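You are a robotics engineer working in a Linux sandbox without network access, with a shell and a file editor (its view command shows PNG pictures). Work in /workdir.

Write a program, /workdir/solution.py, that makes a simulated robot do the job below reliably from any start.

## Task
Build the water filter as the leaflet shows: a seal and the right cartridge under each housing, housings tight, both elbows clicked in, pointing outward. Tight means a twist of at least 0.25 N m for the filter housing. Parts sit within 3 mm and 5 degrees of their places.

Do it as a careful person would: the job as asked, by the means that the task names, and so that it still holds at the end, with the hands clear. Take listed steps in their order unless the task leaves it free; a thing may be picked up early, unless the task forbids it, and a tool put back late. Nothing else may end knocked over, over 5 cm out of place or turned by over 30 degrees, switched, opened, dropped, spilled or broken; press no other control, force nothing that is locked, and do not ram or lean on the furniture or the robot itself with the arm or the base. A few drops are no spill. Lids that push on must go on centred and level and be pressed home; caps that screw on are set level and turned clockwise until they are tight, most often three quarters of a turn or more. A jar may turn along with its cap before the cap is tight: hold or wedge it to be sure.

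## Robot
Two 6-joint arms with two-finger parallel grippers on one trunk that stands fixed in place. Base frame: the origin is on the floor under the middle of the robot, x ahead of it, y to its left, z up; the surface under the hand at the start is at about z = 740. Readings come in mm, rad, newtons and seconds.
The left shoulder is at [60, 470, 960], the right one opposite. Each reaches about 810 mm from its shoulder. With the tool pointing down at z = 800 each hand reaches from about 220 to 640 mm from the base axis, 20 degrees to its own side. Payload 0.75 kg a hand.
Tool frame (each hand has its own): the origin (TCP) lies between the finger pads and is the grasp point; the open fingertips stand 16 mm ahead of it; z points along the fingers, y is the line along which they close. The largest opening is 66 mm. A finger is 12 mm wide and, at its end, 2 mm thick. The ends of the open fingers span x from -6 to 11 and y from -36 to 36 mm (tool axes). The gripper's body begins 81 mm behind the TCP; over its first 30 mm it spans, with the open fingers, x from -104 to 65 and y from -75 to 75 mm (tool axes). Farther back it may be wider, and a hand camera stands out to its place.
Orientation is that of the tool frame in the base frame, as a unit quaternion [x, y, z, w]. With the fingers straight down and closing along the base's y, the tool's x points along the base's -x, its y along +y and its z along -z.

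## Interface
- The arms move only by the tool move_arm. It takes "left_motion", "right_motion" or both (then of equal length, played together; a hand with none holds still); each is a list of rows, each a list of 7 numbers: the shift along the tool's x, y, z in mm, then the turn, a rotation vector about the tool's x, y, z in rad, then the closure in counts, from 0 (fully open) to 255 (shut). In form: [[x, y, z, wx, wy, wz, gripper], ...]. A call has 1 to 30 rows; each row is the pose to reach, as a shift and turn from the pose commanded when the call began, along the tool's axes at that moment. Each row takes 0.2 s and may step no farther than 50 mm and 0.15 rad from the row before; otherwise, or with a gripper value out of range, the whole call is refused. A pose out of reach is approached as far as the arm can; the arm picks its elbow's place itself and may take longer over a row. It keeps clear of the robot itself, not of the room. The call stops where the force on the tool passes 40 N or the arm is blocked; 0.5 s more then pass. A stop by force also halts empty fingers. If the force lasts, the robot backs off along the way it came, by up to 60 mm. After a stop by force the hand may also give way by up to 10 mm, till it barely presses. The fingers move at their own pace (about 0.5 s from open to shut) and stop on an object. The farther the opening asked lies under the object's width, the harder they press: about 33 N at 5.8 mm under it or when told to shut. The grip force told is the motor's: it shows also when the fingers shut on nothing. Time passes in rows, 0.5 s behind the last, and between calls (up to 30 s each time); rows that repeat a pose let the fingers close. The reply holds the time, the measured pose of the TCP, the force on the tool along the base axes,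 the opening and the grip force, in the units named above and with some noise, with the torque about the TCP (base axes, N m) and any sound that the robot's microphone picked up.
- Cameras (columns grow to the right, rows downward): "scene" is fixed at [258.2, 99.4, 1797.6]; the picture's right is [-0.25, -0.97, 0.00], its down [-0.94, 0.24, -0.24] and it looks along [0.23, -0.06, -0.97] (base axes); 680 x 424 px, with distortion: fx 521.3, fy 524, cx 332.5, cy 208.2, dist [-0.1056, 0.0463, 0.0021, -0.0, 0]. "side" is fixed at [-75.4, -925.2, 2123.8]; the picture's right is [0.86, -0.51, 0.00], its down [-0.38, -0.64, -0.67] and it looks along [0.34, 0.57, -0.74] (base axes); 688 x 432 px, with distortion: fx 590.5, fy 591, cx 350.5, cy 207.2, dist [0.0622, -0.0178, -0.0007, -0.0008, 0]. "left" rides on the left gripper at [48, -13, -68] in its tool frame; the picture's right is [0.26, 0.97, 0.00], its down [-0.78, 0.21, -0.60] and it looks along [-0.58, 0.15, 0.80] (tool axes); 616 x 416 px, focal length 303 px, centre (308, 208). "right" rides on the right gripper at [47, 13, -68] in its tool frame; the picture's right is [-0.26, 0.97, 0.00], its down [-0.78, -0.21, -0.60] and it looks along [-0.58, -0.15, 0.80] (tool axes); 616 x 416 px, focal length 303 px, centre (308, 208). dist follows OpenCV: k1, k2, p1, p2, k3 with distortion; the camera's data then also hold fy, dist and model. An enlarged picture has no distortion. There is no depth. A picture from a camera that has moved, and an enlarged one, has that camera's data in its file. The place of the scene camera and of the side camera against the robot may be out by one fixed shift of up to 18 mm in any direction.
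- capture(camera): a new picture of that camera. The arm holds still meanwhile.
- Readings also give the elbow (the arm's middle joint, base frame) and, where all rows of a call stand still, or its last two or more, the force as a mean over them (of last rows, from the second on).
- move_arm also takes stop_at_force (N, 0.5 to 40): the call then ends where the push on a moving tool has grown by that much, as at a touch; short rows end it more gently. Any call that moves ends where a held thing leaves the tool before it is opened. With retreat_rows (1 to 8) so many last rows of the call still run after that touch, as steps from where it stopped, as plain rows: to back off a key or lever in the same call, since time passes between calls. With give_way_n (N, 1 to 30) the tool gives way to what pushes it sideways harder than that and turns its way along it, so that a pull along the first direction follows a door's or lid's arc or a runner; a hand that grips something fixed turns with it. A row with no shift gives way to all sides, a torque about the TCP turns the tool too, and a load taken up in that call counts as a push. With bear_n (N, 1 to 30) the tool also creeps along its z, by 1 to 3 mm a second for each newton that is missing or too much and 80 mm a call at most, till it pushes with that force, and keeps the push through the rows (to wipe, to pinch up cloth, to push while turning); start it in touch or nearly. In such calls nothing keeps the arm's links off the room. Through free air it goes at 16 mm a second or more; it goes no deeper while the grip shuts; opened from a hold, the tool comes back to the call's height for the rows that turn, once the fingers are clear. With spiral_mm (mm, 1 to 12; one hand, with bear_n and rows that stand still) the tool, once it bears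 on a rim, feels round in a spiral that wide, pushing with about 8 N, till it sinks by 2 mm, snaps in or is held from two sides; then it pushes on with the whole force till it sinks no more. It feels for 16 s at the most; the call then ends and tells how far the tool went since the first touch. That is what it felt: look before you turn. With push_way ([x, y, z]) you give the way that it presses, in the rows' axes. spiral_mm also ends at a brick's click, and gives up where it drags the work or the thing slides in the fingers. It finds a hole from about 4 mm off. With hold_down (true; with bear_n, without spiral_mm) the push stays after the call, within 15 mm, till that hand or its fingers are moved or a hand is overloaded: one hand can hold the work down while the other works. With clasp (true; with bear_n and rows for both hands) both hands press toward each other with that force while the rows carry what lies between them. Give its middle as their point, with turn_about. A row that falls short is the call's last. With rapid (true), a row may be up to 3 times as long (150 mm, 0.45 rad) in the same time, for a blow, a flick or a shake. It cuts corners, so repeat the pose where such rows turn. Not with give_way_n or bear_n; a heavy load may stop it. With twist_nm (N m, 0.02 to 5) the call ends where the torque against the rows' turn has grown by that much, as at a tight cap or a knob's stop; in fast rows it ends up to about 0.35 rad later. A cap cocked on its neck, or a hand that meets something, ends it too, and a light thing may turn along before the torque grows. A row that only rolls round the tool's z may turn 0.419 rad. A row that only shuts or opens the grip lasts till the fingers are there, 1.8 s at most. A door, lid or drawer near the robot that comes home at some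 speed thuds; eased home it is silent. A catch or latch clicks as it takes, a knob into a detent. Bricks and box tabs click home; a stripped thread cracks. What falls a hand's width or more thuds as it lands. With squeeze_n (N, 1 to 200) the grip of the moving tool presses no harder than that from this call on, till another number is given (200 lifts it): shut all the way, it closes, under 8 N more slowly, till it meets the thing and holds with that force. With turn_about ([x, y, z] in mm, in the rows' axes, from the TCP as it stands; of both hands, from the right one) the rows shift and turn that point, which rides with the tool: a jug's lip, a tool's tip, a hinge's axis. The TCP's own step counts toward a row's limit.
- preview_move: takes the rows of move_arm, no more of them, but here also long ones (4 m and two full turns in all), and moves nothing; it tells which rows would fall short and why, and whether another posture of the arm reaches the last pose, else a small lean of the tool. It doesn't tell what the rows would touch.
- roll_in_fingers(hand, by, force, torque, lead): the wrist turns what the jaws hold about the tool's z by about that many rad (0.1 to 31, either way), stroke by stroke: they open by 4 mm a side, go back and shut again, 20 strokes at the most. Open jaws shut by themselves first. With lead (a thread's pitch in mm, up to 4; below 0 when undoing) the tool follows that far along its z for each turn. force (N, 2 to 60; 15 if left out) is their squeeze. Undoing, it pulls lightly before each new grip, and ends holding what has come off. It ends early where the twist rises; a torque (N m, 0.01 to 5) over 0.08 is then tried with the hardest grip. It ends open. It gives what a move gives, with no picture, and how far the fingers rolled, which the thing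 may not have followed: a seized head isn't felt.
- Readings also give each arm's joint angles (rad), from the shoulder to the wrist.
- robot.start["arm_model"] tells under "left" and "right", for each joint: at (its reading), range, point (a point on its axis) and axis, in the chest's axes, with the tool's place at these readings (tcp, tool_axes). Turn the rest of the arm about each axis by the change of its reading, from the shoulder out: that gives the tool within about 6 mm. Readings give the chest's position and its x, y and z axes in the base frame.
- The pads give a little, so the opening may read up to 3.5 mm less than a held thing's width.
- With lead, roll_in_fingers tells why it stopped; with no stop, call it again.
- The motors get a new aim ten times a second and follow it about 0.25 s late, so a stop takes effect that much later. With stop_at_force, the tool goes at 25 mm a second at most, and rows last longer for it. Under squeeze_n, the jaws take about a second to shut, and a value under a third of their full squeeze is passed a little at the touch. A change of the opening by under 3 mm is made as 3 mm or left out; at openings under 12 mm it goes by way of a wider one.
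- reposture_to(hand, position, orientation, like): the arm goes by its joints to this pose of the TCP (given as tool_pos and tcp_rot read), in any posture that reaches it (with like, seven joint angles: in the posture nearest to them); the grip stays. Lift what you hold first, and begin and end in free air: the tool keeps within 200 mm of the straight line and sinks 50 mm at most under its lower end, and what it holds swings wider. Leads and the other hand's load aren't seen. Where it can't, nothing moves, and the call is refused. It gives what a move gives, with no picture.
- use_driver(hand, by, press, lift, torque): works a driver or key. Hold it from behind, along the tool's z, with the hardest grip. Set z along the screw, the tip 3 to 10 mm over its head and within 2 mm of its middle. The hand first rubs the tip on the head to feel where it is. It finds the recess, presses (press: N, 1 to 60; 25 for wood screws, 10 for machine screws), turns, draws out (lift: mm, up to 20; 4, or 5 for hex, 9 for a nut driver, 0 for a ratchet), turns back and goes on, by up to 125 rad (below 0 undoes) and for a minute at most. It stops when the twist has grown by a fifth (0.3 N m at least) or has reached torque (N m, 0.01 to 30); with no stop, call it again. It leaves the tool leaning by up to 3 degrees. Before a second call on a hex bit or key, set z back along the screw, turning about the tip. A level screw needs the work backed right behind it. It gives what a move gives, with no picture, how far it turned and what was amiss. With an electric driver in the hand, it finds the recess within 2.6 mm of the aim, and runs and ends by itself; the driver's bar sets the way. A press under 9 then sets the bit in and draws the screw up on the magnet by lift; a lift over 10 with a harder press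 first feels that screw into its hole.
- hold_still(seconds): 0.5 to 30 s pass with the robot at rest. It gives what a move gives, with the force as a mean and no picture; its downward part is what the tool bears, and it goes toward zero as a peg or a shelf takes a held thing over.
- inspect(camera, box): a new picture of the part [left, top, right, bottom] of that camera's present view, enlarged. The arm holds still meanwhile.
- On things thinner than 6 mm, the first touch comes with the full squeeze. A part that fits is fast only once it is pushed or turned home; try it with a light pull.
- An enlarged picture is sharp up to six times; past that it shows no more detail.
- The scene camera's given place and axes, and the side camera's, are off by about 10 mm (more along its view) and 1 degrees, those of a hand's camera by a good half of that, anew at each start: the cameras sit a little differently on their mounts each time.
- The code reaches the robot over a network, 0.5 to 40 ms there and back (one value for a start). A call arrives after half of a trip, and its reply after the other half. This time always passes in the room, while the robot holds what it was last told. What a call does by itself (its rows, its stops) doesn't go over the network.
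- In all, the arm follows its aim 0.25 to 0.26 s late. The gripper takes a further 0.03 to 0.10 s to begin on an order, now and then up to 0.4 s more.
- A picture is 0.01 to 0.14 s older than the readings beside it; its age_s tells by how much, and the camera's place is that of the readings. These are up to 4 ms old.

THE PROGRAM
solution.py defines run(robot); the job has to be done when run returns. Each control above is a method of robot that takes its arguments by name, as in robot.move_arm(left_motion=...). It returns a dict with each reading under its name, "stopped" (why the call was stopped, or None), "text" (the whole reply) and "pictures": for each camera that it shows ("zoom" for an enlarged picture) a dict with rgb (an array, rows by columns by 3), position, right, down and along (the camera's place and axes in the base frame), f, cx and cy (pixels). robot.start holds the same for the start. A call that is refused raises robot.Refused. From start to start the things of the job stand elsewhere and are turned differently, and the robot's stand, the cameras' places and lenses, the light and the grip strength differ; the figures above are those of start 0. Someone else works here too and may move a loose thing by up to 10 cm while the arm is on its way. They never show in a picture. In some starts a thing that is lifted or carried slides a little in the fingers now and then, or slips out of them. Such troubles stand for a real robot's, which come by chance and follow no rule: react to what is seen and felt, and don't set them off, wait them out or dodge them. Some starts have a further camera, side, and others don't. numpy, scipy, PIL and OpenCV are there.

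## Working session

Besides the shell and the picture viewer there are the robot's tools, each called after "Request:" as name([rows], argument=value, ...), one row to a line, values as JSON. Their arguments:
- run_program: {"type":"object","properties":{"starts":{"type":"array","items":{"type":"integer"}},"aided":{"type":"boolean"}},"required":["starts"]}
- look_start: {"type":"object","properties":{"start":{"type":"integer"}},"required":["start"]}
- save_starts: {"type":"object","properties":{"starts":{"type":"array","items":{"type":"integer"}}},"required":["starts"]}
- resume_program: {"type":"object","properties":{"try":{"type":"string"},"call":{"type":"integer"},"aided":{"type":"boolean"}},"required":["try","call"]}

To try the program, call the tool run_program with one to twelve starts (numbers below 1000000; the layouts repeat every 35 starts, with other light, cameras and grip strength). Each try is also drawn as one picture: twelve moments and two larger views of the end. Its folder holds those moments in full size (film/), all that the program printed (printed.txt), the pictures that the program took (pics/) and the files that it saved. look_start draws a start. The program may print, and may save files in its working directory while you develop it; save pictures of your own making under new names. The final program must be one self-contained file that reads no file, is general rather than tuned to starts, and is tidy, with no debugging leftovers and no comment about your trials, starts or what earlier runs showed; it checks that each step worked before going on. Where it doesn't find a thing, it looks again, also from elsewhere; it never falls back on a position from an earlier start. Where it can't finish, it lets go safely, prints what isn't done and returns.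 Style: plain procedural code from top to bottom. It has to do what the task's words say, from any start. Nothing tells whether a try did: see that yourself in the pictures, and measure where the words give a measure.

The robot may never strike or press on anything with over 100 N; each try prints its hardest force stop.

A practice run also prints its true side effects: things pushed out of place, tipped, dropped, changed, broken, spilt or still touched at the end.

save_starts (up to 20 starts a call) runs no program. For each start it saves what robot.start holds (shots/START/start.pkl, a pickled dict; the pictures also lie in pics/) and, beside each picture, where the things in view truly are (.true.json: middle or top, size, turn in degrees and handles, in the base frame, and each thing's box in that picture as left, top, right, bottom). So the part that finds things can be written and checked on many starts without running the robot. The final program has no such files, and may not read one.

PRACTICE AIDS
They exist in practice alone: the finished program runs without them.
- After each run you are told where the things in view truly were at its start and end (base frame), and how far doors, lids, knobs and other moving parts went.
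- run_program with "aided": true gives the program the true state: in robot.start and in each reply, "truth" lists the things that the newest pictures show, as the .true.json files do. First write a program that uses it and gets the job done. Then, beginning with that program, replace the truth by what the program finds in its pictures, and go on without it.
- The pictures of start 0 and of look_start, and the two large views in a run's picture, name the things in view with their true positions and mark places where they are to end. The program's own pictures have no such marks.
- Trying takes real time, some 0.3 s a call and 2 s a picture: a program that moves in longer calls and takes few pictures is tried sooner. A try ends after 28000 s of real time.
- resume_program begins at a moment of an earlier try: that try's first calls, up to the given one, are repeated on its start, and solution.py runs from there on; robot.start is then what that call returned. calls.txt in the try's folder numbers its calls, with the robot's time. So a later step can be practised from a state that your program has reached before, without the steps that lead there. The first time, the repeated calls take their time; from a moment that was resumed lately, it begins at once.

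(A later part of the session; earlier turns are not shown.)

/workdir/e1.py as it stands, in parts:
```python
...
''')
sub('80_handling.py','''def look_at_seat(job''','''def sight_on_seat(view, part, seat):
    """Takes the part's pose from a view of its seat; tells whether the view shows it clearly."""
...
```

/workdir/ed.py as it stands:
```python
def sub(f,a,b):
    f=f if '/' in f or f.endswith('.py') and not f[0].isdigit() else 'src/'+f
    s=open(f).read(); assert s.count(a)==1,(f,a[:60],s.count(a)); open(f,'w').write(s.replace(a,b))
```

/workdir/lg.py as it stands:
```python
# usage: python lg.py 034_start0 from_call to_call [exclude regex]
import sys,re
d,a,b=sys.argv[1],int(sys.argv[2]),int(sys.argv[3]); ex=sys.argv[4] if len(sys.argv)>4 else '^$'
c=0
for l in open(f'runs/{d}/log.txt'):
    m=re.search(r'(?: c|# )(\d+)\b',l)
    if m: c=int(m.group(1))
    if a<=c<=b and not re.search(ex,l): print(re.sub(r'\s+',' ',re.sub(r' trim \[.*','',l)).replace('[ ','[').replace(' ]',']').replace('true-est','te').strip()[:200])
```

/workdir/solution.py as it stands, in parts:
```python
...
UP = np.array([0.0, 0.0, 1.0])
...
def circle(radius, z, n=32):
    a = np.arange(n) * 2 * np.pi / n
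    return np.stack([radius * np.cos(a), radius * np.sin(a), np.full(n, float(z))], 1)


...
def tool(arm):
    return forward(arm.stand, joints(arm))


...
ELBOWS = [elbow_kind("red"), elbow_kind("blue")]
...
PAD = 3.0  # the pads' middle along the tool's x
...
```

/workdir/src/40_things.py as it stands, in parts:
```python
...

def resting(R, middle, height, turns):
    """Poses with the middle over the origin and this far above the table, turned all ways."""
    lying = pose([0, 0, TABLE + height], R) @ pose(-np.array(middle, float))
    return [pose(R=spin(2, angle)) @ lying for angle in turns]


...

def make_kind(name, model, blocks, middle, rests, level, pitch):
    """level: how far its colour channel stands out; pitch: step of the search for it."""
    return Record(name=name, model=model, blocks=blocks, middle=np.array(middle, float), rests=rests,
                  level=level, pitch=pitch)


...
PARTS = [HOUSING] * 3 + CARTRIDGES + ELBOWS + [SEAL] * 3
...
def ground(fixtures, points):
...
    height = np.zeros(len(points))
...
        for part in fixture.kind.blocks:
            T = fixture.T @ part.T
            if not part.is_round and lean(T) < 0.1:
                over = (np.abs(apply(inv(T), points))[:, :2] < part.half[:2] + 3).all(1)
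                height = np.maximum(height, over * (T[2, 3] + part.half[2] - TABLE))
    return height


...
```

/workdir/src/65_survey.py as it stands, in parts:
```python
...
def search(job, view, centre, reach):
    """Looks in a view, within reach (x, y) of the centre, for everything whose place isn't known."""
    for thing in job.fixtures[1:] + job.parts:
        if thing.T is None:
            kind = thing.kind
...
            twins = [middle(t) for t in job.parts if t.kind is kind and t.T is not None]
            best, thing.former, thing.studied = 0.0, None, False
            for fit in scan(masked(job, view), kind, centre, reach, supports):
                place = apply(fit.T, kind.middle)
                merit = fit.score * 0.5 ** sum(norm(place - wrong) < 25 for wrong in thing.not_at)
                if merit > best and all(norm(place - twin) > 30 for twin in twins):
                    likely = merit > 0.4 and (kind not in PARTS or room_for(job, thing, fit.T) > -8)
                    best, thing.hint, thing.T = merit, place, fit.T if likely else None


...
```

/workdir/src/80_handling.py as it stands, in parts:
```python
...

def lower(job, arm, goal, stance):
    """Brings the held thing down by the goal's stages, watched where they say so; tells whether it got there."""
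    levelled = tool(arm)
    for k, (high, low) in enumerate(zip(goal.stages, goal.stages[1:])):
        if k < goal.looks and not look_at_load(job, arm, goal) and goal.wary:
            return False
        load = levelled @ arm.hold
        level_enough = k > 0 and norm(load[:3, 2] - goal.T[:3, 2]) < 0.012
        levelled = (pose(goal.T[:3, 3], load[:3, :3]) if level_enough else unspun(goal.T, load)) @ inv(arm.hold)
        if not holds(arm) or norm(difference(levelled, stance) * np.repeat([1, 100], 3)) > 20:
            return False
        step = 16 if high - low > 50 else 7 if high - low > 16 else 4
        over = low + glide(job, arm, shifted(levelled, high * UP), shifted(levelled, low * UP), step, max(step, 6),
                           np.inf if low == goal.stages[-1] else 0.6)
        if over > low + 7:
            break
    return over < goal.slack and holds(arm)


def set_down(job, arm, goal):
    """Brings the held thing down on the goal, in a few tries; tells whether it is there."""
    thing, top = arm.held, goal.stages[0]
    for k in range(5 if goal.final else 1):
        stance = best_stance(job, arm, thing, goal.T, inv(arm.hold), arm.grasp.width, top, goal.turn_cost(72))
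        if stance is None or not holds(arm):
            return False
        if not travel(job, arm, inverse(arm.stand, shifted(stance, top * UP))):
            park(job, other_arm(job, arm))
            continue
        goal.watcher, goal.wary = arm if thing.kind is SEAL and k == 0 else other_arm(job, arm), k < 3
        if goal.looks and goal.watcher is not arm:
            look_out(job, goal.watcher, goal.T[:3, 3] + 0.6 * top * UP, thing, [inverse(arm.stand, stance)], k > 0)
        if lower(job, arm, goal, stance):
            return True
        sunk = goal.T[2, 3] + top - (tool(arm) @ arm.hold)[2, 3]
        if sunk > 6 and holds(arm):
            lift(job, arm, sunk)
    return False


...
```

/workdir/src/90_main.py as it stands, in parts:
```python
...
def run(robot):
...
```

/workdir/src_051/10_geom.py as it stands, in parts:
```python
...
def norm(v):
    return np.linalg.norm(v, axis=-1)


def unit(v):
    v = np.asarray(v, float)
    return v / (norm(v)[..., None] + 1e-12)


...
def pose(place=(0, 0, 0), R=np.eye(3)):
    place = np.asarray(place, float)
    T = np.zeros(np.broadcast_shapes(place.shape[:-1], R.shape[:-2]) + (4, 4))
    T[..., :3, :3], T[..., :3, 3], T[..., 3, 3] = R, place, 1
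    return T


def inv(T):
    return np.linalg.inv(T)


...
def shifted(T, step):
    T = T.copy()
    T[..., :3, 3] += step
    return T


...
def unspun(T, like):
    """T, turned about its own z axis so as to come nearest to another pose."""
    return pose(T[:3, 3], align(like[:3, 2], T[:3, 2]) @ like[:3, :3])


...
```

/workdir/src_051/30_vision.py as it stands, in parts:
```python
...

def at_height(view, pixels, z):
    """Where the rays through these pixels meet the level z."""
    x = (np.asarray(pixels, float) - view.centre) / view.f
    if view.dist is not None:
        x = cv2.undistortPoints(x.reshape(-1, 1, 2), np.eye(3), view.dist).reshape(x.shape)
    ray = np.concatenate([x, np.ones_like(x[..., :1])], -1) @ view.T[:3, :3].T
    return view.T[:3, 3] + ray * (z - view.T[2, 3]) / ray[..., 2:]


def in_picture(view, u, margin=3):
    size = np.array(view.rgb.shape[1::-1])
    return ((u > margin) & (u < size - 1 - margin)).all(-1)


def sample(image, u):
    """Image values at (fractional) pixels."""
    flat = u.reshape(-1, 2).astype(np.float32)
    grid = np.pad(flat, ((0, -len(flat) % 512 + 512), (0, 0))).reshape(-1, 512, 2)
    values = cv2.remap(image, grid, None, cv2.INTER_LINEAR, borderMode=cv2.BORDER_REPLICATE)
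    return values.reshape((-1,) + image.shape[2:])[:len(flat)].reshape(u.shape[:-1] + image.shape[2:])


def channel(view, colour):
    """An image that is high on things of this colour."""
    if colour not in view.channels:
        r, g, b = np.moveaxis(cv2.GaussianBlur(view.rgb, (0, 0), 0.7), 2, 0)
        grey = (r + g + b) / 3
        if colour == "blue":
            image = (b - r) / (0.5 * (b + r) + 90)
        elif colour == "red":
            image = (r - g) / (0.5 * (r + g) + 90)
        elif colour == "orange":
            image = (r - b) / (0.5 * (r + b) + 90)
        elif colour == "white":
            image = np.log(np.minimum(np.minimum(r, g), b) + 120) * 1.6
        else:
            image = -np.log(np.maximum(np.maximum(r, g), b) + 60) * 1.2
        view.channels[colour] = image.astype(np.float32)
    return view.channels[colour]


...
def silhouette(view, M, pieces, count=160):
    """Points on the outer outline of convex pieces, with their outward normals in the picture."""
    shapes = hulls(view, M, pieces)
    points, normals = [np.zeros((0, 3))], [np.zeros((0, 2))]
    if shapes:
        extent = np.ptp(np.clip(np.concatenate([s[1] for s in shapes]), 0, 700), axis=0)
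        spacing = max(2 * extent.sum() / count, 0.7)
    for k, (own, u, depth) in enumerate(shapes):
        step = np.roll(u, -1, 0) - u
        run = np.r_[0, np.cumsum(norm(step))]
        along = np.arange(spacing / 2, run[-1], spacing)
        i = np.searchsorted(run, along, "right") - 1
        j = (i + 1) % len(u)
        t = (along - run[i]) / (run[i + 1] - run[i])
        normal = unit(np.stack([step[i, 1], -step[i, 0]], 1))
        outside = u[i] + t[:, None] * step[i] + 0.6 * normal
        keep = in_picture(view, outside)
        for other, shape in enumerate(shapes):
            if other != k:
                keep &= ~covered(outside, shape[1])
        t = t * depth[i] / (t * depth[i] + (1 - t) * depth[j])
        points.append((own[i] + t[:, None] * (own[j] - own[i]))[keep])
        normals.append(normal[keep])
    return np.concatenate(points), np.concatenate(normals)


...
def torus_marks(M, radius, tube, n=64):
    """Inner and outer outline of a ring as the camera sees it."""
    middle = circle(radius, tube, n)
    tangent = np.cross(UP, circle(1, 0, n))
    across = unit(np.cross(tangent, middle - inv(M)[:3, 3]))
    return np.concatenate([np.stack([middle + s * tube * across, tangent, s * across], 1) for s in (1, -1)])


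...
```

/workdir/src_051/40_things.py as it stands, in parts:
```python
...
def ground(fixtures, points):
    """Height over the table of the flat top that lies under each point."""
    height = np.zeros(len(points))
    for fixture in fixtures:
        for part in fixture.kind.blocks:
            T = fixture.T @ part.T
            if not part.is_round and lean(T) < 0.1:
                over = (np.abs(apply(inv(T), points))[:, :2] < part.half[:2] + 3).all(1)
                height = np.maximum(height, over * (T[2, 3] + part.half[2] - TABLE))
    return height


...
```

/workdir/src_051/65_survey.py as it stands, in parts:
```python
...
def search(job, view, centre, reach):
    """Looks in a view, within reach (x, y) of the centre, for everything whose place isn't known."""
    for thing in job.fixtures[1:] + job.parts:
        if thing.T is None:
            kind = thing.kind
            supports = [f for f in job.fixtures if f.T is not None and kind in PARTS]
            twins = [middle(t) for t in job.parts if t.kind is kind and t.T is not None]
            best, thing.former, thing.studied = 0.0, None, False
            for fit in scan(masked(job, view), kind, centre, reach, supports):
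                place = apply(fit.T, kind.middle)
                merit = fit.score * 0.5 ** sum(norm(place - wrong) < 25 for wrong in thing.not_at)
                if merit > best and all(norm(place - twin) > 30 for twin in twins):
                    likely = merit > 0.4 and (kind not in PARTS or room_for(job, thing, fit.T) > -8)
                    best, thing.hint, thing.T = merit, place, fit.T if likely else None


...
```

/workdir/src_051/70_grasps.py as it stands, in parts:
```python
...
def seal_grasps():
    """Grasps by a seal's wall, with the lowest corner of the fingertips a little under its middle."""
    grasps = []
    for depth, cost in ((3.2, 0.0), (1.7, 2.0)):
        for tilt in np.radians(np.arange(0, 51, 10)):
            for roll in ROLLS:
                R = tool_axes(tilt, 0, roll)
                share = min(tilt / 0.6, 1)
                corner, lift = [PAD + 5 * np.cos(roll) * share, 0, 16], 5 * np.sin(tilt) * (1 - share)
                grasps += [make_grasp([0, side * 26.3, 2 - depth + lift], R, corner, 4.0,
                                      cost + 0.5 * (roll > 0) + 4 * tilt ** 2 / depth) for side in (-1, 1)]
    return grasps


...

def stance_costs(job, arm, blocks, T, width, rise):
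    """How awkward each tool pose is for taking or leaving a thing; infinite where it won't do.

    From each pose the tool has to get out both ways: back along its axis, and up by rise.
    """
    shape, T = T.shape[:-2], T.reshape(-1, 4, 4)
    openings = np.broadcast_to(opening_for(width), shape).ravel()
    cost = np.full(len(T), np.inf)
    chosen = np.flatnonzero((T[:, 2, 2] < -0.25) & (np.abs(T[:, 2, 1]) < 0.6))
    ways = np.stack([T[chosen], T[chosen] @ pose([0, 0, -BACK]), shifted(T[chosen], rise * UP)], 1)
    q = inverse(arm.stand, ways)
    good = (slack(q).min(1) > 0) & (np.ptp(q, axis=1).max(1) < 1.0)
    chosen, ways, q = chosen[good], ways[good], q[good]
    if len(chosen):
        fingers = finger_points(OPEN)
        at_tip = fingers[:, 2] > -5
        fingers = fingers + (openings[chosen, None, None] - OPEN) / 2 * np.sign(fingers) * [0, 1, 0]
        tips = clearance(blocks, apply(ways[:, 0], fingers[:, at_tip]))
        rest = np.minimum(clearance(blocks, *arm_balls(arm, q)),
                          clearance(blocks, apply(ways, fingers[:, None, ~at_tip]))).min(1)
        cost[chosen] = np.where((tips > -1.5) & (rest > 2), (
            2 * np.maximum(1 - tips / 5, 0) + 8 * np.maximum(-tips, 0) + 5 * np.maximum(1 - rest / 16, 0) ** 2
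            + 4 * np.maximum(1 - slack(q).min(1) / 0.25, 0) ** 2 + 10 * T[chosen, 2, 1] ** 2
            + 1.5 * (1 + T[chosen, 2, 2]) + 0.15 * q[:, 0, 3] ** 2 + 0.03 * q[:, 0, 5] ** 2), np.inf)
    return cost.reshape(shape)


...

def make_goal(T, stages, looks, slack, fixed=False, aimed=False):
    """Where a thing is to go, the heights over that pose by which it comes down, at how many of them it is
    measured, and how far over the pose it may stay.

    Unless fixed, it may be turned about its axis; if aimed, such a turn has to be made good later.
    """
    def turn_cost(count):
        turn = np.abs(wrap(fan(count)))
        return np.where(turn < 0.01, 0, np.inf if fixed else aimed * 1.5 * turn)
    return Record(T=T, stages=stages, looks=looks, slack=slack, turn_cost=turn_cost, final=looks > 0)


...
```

```bash
cd /workdir; python - <<'EOF'
from ed import sub
sub('40_things.py','''    """Height over the table of the flat top that lies under each point."""
    height = np.zeros(len(points))
    for fixture in fixtures:
        for part in fixture.kind.blocks:
''','''    """Height over the table of the known flat top that lies under each point."""
    height = np.zeros(len(points))
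    for fixture in (f for f in fixtures if f.T is not None):
        for part in fixture.kind.blocks:
''')
sub('65_survey.py','''            supports = [f for f in job.fixtures if f.T is not None and kind in PARTS]
''','''            supports = job.fixtures if kind in PARTS else []
''')
EOF
sh build.sh; python lg.py 053_start20 767 835 | cut -c1-190 | head -60
```

```text
2206 solution.py
search7 c767 [('red elbow', ([296.0, 76.0, 748.0], 0.64))]
ATTEMPT red elbow at the inlet try 2 c767 t1369 real 1977 waited 1818
plan c767 red elbow [296. 76. 748.] lean 98 left tilt 70 w 34.0 roll False cost 5.2 to [479. 146. 788.] final True
fit53 c769 look_at share 1.00 n 141 moved [9.8 -14.7 -0.1] [-0.2 0.6 -0.6] lean 90.6 hd -60.6
pick c769 False
ATTEMPT red elbow at the inlet try 3 c776 t1386 real 1998 waited 1837
plan c776 red elbow [306. 61. 749.] lean 91 left tilt 60 w 34.0 roll True cost 8.7 to [479. 146. 788.] final True
fit54 c779 look_at share 0.94 n 130 moved [-2. -1. -0.7] [-0.3 0. -0.2] lean 90.1 hd -60.9
glide c786 short 1.0 [0.1 -1.1 -1. 0.1 0.2 -0.1] F [2.2 -0.5 6.]
shut c787 -> 33.1 31.9
take_hold c787 True
pick c788 True
look_out c792 right True [-165. -77. 74.]
fit55 c793 look_at_load share 0.92 n 107 moved [-0.4 -0.8 1.3] [-1.7 1.5 -0.1] lean 2.5 hd 149.8
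glide c799 short -1.1 [0.1 0.2 1.1 -0.1 0.3 -0.1] F [3.2 -3.3 0.6]
fit56 c800 look_at_load share 0.96 n 109 moved [0.1 -0. 0.1] [-0.1 0.2 0.2] lean 0.0 hd 150.1
glide c803 short 1.9 [-0.4 -0. -1.9 -0. 0.4 0.1] F [-10.2 3. 2.8]
glide c807 short 11.4 [-3. 1. -11.4 0.9 0.4 -0.] F [-7.2 3.5 10.5] STALL clear 38.6
lower c807 False
look_out c810 right True [-165. -78. 75.]
fit57 c811 look_at_load share 0.97 n 101 moved [0.4 0.5 0.] [-0.1 0.2 0.3] lean 0.1 hd 150.1
glide c821 short -1.6 [0.5 0.2 1.6 0.1 -0.2 0.1] F [-4.8 1.2 -0.3]
fit58 c822 look_at_load share 0.96 n 107 moved [0.1 -0.1 -0.] [0.1 0.1 0.2] lean 0.3 hd 150.2
glide c828 short -1.3 [-0.2 -0.4 1.3 -0.2 -0.1 0.1] F [-10.4 3. 3.2]
glide c832 short 11.3 [-1.3 0. -11.3 0.6 0.5 0.1] F [0.2 3.9 10.5] STALL clear 40.7
lower c832 False
look_out c835 right True [-164. -78. 80.]
```

```bash
cd /workdir; python rep.py 053 | grep start20 | sed 's/SET_DOWN902 //g' | cut -c600-2200; python lg.py 053_start20 895 945 'set_down c902' | cut -c1-190 | head -50
```

```text
.72 |hous-inl@608 n0.67 n0.69 |redE-inl@731 study735 via GONE red elbow [306. 62. 749.] |redE-inl2@767 PICK769 |redE-inl3@776 LOWER807 LOWER832 LOWER853 LOWER876 LOWER899 SET_DOWN900 SET_DOWN90 ...... lbow [304. 242. 749.] |redE-inl6@1072 via PICK1074 |redE-inl7@1081 LOWER1114 |blueE-out5@1211 LOWER1249 |END c1348 t2153 real 3075 waited 2846 cpu 203
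glide c895 short -0.1 [-0.4 -0.3 0.1 -0.2 -0. 0.] F [-11.1 3.8 3.5]
glide c899 short 10.9 [-2.6 1. -10.9 0.9 0.6 -0.2] F [5.2 0.9 7.8] STALL clear 41.4
lower c899 False
set_down c900 False
glide c911 short 2.3 [-1.7 0.9 -2.3 0.1 0.2 -0.2] F [-2.4 5.9 7.3]
lower c911 True
set_down c911 True
put_aside c914 None
GONE red elbow [306. 59. 750.]
search8 c921 [('red elbow', ([298.0, 74.0, 748.0], 0.63))]
ATTEMPT red elbow at the inlet try 4 c921 t1562 real 2289 waited 2119
plan c921 red elbow [298. 74. 748.] lean 89 left tilt 50 w 34.0 roll False cost 10.9 to [479. 146. 788.] final True
fit65 c923 look_at share 0.99 n 139 moved [9.2 -15.3 -0.] [-0.2 -0.1 1.2] lean 90.2 hd -0.9
pick c923 False
ATTEMPT blue elbow at the outlet try 1 c930 t1576 real 2308 waited 2136
plan c930 blue elbow [715. -353. 748.] lean 82 right tilt 90 w 15.7 roll False cost 16.8 to [231. -117. 750.] final False
fit66 c932 look_at share 0.07 n 11 moved [-1.8 -9.1 -0.] [0. 0. -16.1] lean 90.0 hd -165.4
look_out c933 right True [-30. -40. 195.]
look_out c935 right True [-135. 124. 75.]
fit67 c936 anyhow share 0.40 n 108 at [734.8 -378.6 745.7] par 70 lean 35.4 hd -151.1
study c936 blue elbow False [715. -353. 748.]
pick c936 False
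search9 c943 [('blue elbow', None)]
ATTEMPT blue elbow at the outlet try 2 c943 t1597 real 2341 waited 2160
look_out c944 left True [-103. 9. 171.]
```

```bash
cd /workdir; python - <<'EOF'
import glob,re,collections
tot=collections.Counter(); 
for d in sorted(glob.glob('runs/03[78]_*')+glob.glob('runs/04[02]_*')+glob.glob('runs/05[23]_*')):
    cur=None; seq=collections.OrderedDict()
    for l in open(d+'/log.txt'):
        if l.startswith('ATTEMPT'): cur=re.sub(r' c\d+ t.*','',l[8:].strip())
        m=re.match(r' lower c(\d+) (\w+)',l)
        if m: seq.setdefault(cur,[]).append(m.group(2)[0]+('' if m.group(2)=='True' else m.group(1)))
    for k,v in seq.items():
        kind=k.split(' at ')[0].split()[-1]; tot[kind,'n']+=1
        if any(x[0]=='F' for x in v): tot[kind,'f']+=1; print(d[5:],k,' '.join(v))
print(tot)
EOF
python lg.py 053_start20 1081 1260 'glide c1[01][0-9]* short -?[0-2]\.' | grep -i "lower\|look_out\|look_at_load\|STALL\|plan" | cut -c1-170 | head -40
```

```text
037_start15 seal at the middle try 1 F120 T
037_start15 blue elbow at the outlet try 2 F851 T
037_start18 seal at the middle try 1 F90 T
037_start19 housing at the outlet end try 2 F319 F334 F346 T
037_start22 housing at the inlet end try 1 F503 T
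037_start22 blue elbow at the outlet try 2 F788 T
037_start23 seal at the middle try 2 F146 T
037_start23 housing at the inlet end try 1 F551 T
037_start28 sediment cartridge at the inlet end try 1 F257 T
037_start33 carbon cartridge at the middle try 1 F186 F204 F216 T
037_start60 carbon cartridge at the middle try 1 F217 T
037_start60 sediment cartridge at the inlet end try 1 F261 F271 T
037_start60 red elbow at the inlet try 2 F717 T
037_start60 blue elbow at the outlet try 2 F856 F878 T
037_start9 seal at the middle try 1 F115 F118 F121 T
037_start9 red elbow at the inlet try 2 F632 F654 F676 T
038_start10 housing at the middle try 1 F395 F402 F410 F418 T
038_start10 housing at the inlet end try 4 F612 T
038_start10 red elbow at the inlet try 2 F761 F782 T
038_start11 housing at the outlet end try 1 F319 T
038_start11 red elbow at the inlet try 2 F680 T
038_start12 seal at the middle try 1 F91 T
038_start13 red elbow at the inlet try 2 F608 T
038_start14 housing at the inlet end try 1 F518 T
038_start28 seal at the middle try 1 F117 T
038_start3 carbon cartridge at the middle try 1 F191 T
038_start3 blue elbow at the outlet try 1 F765 T
038_start6 seal at the inlet end try 1 F57 T
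038_start7 housing at the outlet end try 1 F257 F266 T
040_start14 carbon cartridge at the middle try 1 F231 T
040_start14 housing at the middle try 1 F499 T
040_start14 red elbow at the inlet try 2 F778 F800 T
040_start14 blue elbow at the outlet try 3 F985 T
040_start17 carbon cartridge at the middle try 1 F234 T
040_start20 seal at the middle try 1 F101 T
040_start20 housing at the outlet end try 1 F319 T
040_start21 carbon cartridge at the middle try 1 F211 T
040_start21 sediment cartridge at the inlet end try 1 F268 F286 F304 T
040_start23 softener cartridge at the outlet end try 1 F174 F192 T
040_start24 seal at the inlet end try 1 F53 T
040_start27 softener cartridge at the outlet end try 1 F159 F173 T
040_start27 carbon cartridge at the middle try 1 F223 F241 F259 F277 T
040_start27 housing at the outlet end try 2 F400 T
040_start28 softener cartridge at the outlet end try 1 F175 F188 F202 F214 F221 F227 T
040_start28 softener cartridge at the outlet end try 2 F259 F262 F265 F280 F287 F294 T
040_start29 seal at the middle try 1 F125 T
040_start29 housing at the outlet end try 2 F471 F488 F503 F520 F534 T
040_start29 red elbow at the inlet try 2 F854 F878 T
040_start30 sediment cartridge at the inlet end try 1 F264 T
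042_start112 housing at the middle try 1 F403 F409 F414 T
042_start112 housing at the inlet end try 1 F527 F532 F537 T
042_start134 housing at the outlet end try 1 F323 F335 T
042_start156 blue elbow at the outlet try 1 F792 T
042_start21 housing at the inlet end try 1 F533 T
042_start27 softener cartridge at the outlet end try 1 F158 T
042_start29 softener cartridge at the outlet end try 1 F180 T
052_start1003 blue elbow at the outlet try 2 F916 T
053_start1006 housing at the inlet end try 1 F553 T
053_start20 red elbow at the inlet try 3 F807 F832 F853 F876 F899 T
053_start20 red elbow at the inlet try 7 F1114 T
053_start20 blue elbow at the outlet try 5 F1249 T
Counter({('housing', 'n'): 208, ('elbow', 'n'): 182, ('seal', 'n'): 181, ('cartridge', 'n'): 165, ('elbow', 'f'): 17, ('housing', 'f'): 17, ('cartridge', 'f'): 17, ('seal', 'f'): 10})
plan c1081 red elbow [303. 242. 749.] lean 90 left tilt 60 w 34.0 roll False cost 13.4 to [479. 146. 788.] final True
look_out c1096 right True [-166. -79. 76.]
fit82 c1097 look_at_load share 0.96 n 98 moved [-0.3 -1. -0.2] [-1.1 1.2 0.] lean 1.4 hd 149.8
fit83 c1104 look_at_load share 0.96 n 98 moved [0.2 -0. 0.1] [0.3 -0.1 0.2] lean 0.3 hd 150.0
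glide c1114 short 11.3 [-2.2 1.6 -11.3 0.7 0.6 -0.2] F [-4. 2. 8.8] STALL clear 60.0
lower c1114 False
look_out c1117 right True [-165. -81. 75.]
fit84 c1118 look_at_load share 0.95 n 98 moved [0.4 0.1 -0.3] [-0.6 0.5 0.1] lean 0.9 hd 144.8
fit85 c1126 look_at_load share 0.95 n 99 moved [0.3 0.2 -0.1] [0.2 -0.3 0.2] lean 0.3 hd 144.8
lower c1135 True
plan_swivel err -54.9 ('left', 30, 34, True, -22)
plan_swivel err -15.6 ('left', 30, 18, True, -16)
plan_swivel err 0.3 ('left', 30, 18, True, 0)
plan c1211 blue elbow [242. -241. 749.] lean 91 right tilt 60 w 34.0 roll False cost 7.4 to [479. -150. 788.] final True
look_out c1226 left True [-217. 106. 100.]
fit91 c1227 look_at_load share 0.88 n 80 moved [0.2 -0.2 -0.3] [2.6 1.6 -0.] lean 2.9 hd -150.2
fit92 c1237 look_at_load share 0.83 n 76 moved [0.2 0.1 0.1] [-0.1 -0.2 -0.2] lean 0.2 hd -150.5
glide c1249 short 10.8 [-3.5 -1.4 -10.8 -0.6 0.6 0.1] F [1.3 -0.5 5.9] STALL clear 60.0
lower c1249 False
look_out c1252 left True [-314. 21. 126.]
fit93 c1253 look_at_load share 0.97 n 97 moved [0.3 -0.4 -0.2] [-0.5 -0.4 -0.1] lean 1.5 hd -145.4
```

```bash
cd /workdir; python - <<'EOF'
from ed import sub
sub('80_handling.py','''def lower(job, arm, goal, stance):
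    """Brings the held thing down by the goal's stages, watched where they say so; tells whether it got there."""
    levelled = tool(arm)
''','''def lower(job, arm, goal, stance, beyond):
    """Brings the held thing down by the goal's stages, watched where they say so; tells whether it got there.

    It aims so far beyond the goal as the watcher sees it, for that is the way in which a camera judges worst.
    """
    sight = (goal.T - tool(goal.watcher) @ goal.watcher.mount)[:3, 3] * [1, 1, 0]
    levelled, target = tool(arm), shifted(goal.T, beyond * unit(sight))
''')
sub('80_handling.py','''        level_enough = k > 0 and norm(load[:3, 2] - goal.T[:3, 2]) < 0.012
        levelled = (pose(goal.T[:3, 3], load[:3, :3]) if level_enough else unspun(goal.T, load)) @ inv(arm.hold)
''','''        level_enough = k > 0 and norm(load[:3, 2] - target[:3, 2]) < 0.012
        levelled = (pose(target[:3, 3], load[:3, :3]) if level_enough else unspun(target, load)) @ inv(arm.hold)
''')
sub('80_handling.py','''    for k in range(5 if goal.final else 1):
        stance''','''    for k, beyond in enumerate((0, 0, 2.2, -2.2, 0) if goal.final else (0,)):
        stance''')
sub('80_handling.py','''        if lower(job, arm, goal, stance):''','''        if lower(job, arm, goal, stance, beyond * (thing.kind in ELBOWS)):''')
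EOF
sh build.sh; grep -n "lower(" src/*.py; cat src/10_geom.py | head -60; python - <<'EOF'
import ast,collections,builtins
src=open('/workdir/solution.py').read(); t=ast.parse(src)
loads=collections.Counter(n.id for n in ast.walk(t) if isinstance(n,ast.Name) and isinstance(n.ctx,ast.Load))
top=set()
for n in t.body:
    if isinstance(n,ast.FunctionDef): top.add(n.name)
    elif isinstance(n,(ast.Import,ast.ImportFrom)): top|={(a.asname or a.name) for a in n.names}
    elif isinstance(n,ast.Assign): top|={x.id for tg in n.targets for x in ast.walk(tg) if isinstance(x,ast.Name)}
print('unused top',[n for n in top if not loads[n]])
for f in t.body:
    if isinstance(f,ast.FunctionDef):
        st={x.id for x in ast.walk(f) if isinstance(x,ast.Name) and isinstance(x.ctx,ast.Store)}|{a.arg for x in ast.walk(f) if isinstance(x,ast.arguments) for a in x.args+x.kwonlyargs+[y for y in (x.vararg,x.kwarg) if y]}|{x.name for x in ast.walk(f) if isinstance(x,ast.FunctionDef) and x is not f}
        ld={x.id for x in ast.walk(f) if isinstance(x,ast.Name) and isinstance(x.ctx,ast.Load)}
        if st-ld-{'_'}: print(f.name,'unused',st-ld-{'_'})
        if ld-st-top-set(dir(builtins)): print(f.name,'UNDEFINED',ld-st-top-set(dir(builtins)))
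        if st&top: print(f.name,'shadows',st&top)
EOF
```

```text
2210 solution.py
src/80_handling.py:283:def lower(job, arm, goal, stance, beyond):
src/80_handling.py:319:        if lower(job, arm, goal, stance, beyond * (thing.kind in ELBOWS)):
"""Builds the water filter: seals, cartridges, housings and elbows, in the leaflet's order.

Lengths are in mm, angles in rad, poses are 4 x 4 matrices in the base frame. The fixed
manifold serves as the target against which the arms and the cameras are calibrated.
"""
from itertools import product
from types import SimpleNamespace as Record

import cv2
import numpy as np
from scipy.spatial.transform import Rotation

# ---------------------------------------------------------------- geometry

UP = np.array([0.0, 0.0, 1.0])


def norm(v):
    return np.linalg.norm(v, axis=-1)


def unit(v):
    v = np.asarray(v, float)
    return v / (norm(v)[..., None] + 1e-12)


def wrap(angle, period=2 * np.pi):
    return (angle + period / 2) % period - period / 2


def rot(vector):
    return cv2.Rodrigues(np.array(vector, float))[0]


def rotvec(R):
    return Rotation.from_matrix(R).as_rotvec()


def spin(axis, angle):
    """Turn(s) about the x (0), y (1) or z (2) axis."""
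    angle = np.asarray(angle, float)
    R = np.zeros(angle.shape + (3, 3))
    i, j = (axis + 1) % 3, (axis + 2) % 3
    R[..., axis, axis] = 1
    R[..., i, i] = R[..., j, j] = np.cos(angle)
    R[..., j, i] = np.sin(angle)
    R[..., i, j] = -np.sin(angle)
    return R


def pose(place=(0, 0, 0), R=np.eye(3)):
    place = np.asarray(place, float)
    T = np.zeros(np.broadcast_shapes(place.shape[:-1], R.shape[:-2]) + (4, 4))
    T[..., :3, :3], T[..., :3, 3], T[..., 3, 3] = R, place, 1
    return T


def inv(T):
    return np.linalg.inv(T)

unused top ['at_height']
sample shadows {'grid'}
channel unused {'grey'}
silhouette shadows {'run'}
torus_marks shadows {'middle'}
resting shadows {'middle'}
make_kind shadows {'middle'}
seal_grasps shadows {'lift'}
stance_costs unused {'job'}
make_goal shadows {'slack'}
```

```bash
cd /workdir; python - <<'EOF'
import re
from ed import sub
s=open('src/30_vision.py').read()
a=s.index('def at_height('); b=s.index('def in_picture(')
open('src/30_vision.py','w').write(s[:a]+s[b:])
sub('30_vision.py','        grey = (r + g + b) / 3\n','')
sub('30_vision.py','''    grid = np.pad(flat, ((0, -len(flat) % 512 + 512), (0, 0))).reshape(-1, 512, 2)
    values = cv2.remap(image, grid, None''','''    rows = np.pad(flat, ((0, -len(flat) % 512 + 512), (0, 0))).reshape(-1, 512, 2)
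    values = cv2.remap(image, rows, None''')
sub('30_vision.py','''        run = np.r_[0, np.cumsum(norm(step))]
        along = np.arange(spacing / 2, run[-1], spacing)
        i = np.searchsorted(run, along, "right") - 1
        j = (i + 1) % len(u)
        t = (along - run[i]) / (run[i + 1] - run[i])''','''        arc = np.r_[0, np.cumsum(norm(step))]
        along = np.arange(spacing / 2, arc[-1], spacing)
        i = np.searchsorted(arc, along, "right") - 1
        j = (i + 1) % len(u)
        t = (along - arc[i]) / (arc[i + 1] - arc[i])''')
sub('30_vision.py','''    middle = circle(radius, tube, n)
    tangent = np.cross(UP, circle(1, 0, n))
    across = unit(np.cross(tangent, middle - inv(M)[:3, 3]))
    return np.concatenate([np.stack([middle + s * tube''','''    core = circle(radius, tube, n)
    tangent = np.cross(UP, circle(1, 0, n))
    across = unit(np.cross(tangent, core - inv(M)[:3, 3]))
    return np.concatenate([np.stack([core + s * tube''')
sub('40_things.py','def resting(R, middle, height, turns):','def resting(R, centre, height, turns):')
sub('40_things.py','"""Poses with the middle over the origin and this far','"""Poses with the centre over the origin and this far')
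sub('40_things.py','pose(-np.array(middle, float))','pose(-np.array(centre, float))')
sub('40_things.py','def make_kind(name, model, blocks, middle, rests','def make_kind(name, model, blocks, centre, rests')
sub('40_things.py','middle=np.array(middle, float)','middle=np.array(centre, float)')
sub('70_grasps.py','corner, lift = [PAD','corner, higher = [PAD')
sub('70_grasps.py','2 - depth + lift]','2 - depth + higher]')
sub('70_grasps.py','def make_goal(T, stages, looks, slack, fixed','def make_goal(T, stages, looks, leeway, fixed')
sub('70_grasps.py','slack=slack','leeway=leeway')
sub('80_handling.py','goal.slack','goal.leeway')
import glob
for f in glob.glob('src/*.py'):
    s=open(f).read(); t=s.replace('stance_costs(job, arm,','stance_costs(arm,')
    if t!=s: open(f,'w').write(t); print(f)
EOF
sh build.sh; cat > lint.py <<'EOF'
import ast,collections,builtins
src=open('/workdir/solution.py').read(); t=ast.parse(src)
loads=collections.Counter(n.id for n in ast.walk(t) if isinstance(n,ast.Name) and isinstance(n.ctx,ast.Load))
top=set()
for n in t.body:
    if isinstance(n,ast.FunctionDef): top.add(n.name)
    elif isinstance(n,(ast.Import,ast.ImportFrom)): top|={(a.asname or a.name) for a in n.names}
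    elif isinstance(n,ast.Assign): top|={x.id for tg in n.targets for x in ast.walk(tg) if isinstance(x,ast.Name)}
print('unused top',[n for n in top if not loads[n]])
for f in t.body:
    if isinstance(f,ast.FunctionDef):
        st={x.id for x in ast.walk(f) if isinstance(x,ast.Name) and isinstance(x.ctx,ast.Store)}|{a.arg for x in ast.walk(f) if isinstance(x,ast.arguments) for a in x.args+x.kwonlyargs+[y for y in (x.vararg,x.kwarg) if y]}|{x.name for x in ast.walk(f) if isinstance(x,ast.FunctionDef) and x is not f}
        ld={x.id for x in ast.walk(f) if isinstance(x,ast.Name) and isinstance(x.ctx,ast.Load)}
        if st-ld-{'_'}: print(f.name,'unused',st-ld-{'_'})
        if ld-st-top-set(dir(builtins)): print(f.name,'UNDEFINED',ld-st-top-set(dir(builtins)))
        if st&top: print(f.name,'shadows',st&top)
EOF
python lint.py; grep -n "\.T\b" src/80_handling.py src/88_elbows.py src/90_main.py src/85_housings.py | grep -n "thing.T\|part.T\|elbow.T\|housing.T" | wc -l; sed -n 36,120p src/90_main.py
```

```text
src/70_grasps.py
src/88_elbows.py
2200 solution.py
unused top ['run']
32

def carry(job, part, leg):
    """Takes a part along one leg of its way; tells whether it was let go at the end of the whole way."""
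    arm = leg.arm
    part.failed.append(leg)
    if not pick(job, part, leg):
        return False
    if not set_down(job, arm, leg.goal):
        put_aside(job, arm)
        return False
    part.failed.pop()
    if leg.goal.final and part.kind is HOUSING:
        part.T = leg.goal.T
        stroke(job, arm, part, 12)
    let_go(job, arm)
    if part.T is not None and not leg.goal.final and not look_at(job, arm, part):
        study(job, part, middle(part))
    return leg.goal.final


def fasten(job, part, step):
    """Finishes the step for a part that is on its seat; tells whether it is then as it should be."""
    if part.kind in ELBOWS:
        return click_in(job, part, step.seat, goal_of(step))
    tight = part.kind is not HOUSING or screw_on(job, part)
    home = look_at_seat(job, part, step.seat) and is_home(part, step.seat) and tight
    part.fast = home and part.kind is HOUSING
    return home


def find_again(job, part, step):
    """Looks for a lost part where the scene camera had the best hint of it, on its seat, and then all over."""
    if part.hint is not None and study(job, part, part.hint) or look_at_seat(job, part, step.seat):
        return
    for view, spot in look_around(job):
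        search(job, view, spot, (200, 200))
        if part.T is not None and study(job, part, middle(part)):
            return


def attempt(job, steps, step):
    """One try at a step: finds a part for it, moves that part on and, once it is there, fastens it."""
    spare = [p for p in job.parts if p.kind is step.kind and not any(p is s.part for s in steps)]
    for part in spare:
        if is_on(part, step) and fasten(job, part, step):
            step.part = part
            return
    free = [p for p in spare if p.T is not None and not any(is_on(p, s) for s in steps if s is not step)]
    if not free:
        lost = [p for p in spare if p.T is None]
        if lost:
            find_again(job, lost[0], step)
        return
    in_the_way = [p for p in free if norm(middle(p)[:2] - step.seat[:2, 3]) < 35]
    for part in sorted(in_the_way or free, key=lambda p: (len(p.failed) // 2, norm(middle(p) - job.manifold.T[:3, 3]))):
        if part.kind in ELBOWS and not part.studied and room_for(job, part, part.T) < 18:
            if not study(job, part, middle(part)):
                return
        leg = None if is_on(part, step) and part.kind is HOUSING else plan(job, part, goal_of(step))
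        if part.kind in ELBOWS and not is_on(part, step) and (leg is None or leg.cost > AWKWARD):
            leg = plan_shift(job, part) or leg
        if leg is None and not part.studied and not is_on(part, step):
            study(job, part, middle(part))
        if leg is not None:
            if carry(job, part, leg):
                if part.T is None or part.kind is HOUSING:
                    part.T = goal_of(step).T
                step.part = part if fasten(job, part, step) else None
            return


def next_step(steps):
    """The step to try now; a later stage waits till the earlier ones are complete."""
    for step in steps:
        if step.part is not None and step.part.T is None:
            step.part = None
    todo = [s for s in steps if s.part is None]
    ready = [s for s in todo if s.stage == todo[0].stage and s.tries < TRIES]
    return min(ready, key=lambda s: s.tries // 4, default=None)


def set_up(job):
    """Clears the view, finds the things and calibrates both arms; tells whether all that worked."""
    for arm in job.arms.values():
        follow(job, arm, [joints(arm) - [0, 0.25, 0, 0, 0, 0], parked(arm)])
```

```bash
cd /workdir; cp solution.py solution_054.py; rm -rf src_054; cp -r src src_054
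```

```text
(no output)
```

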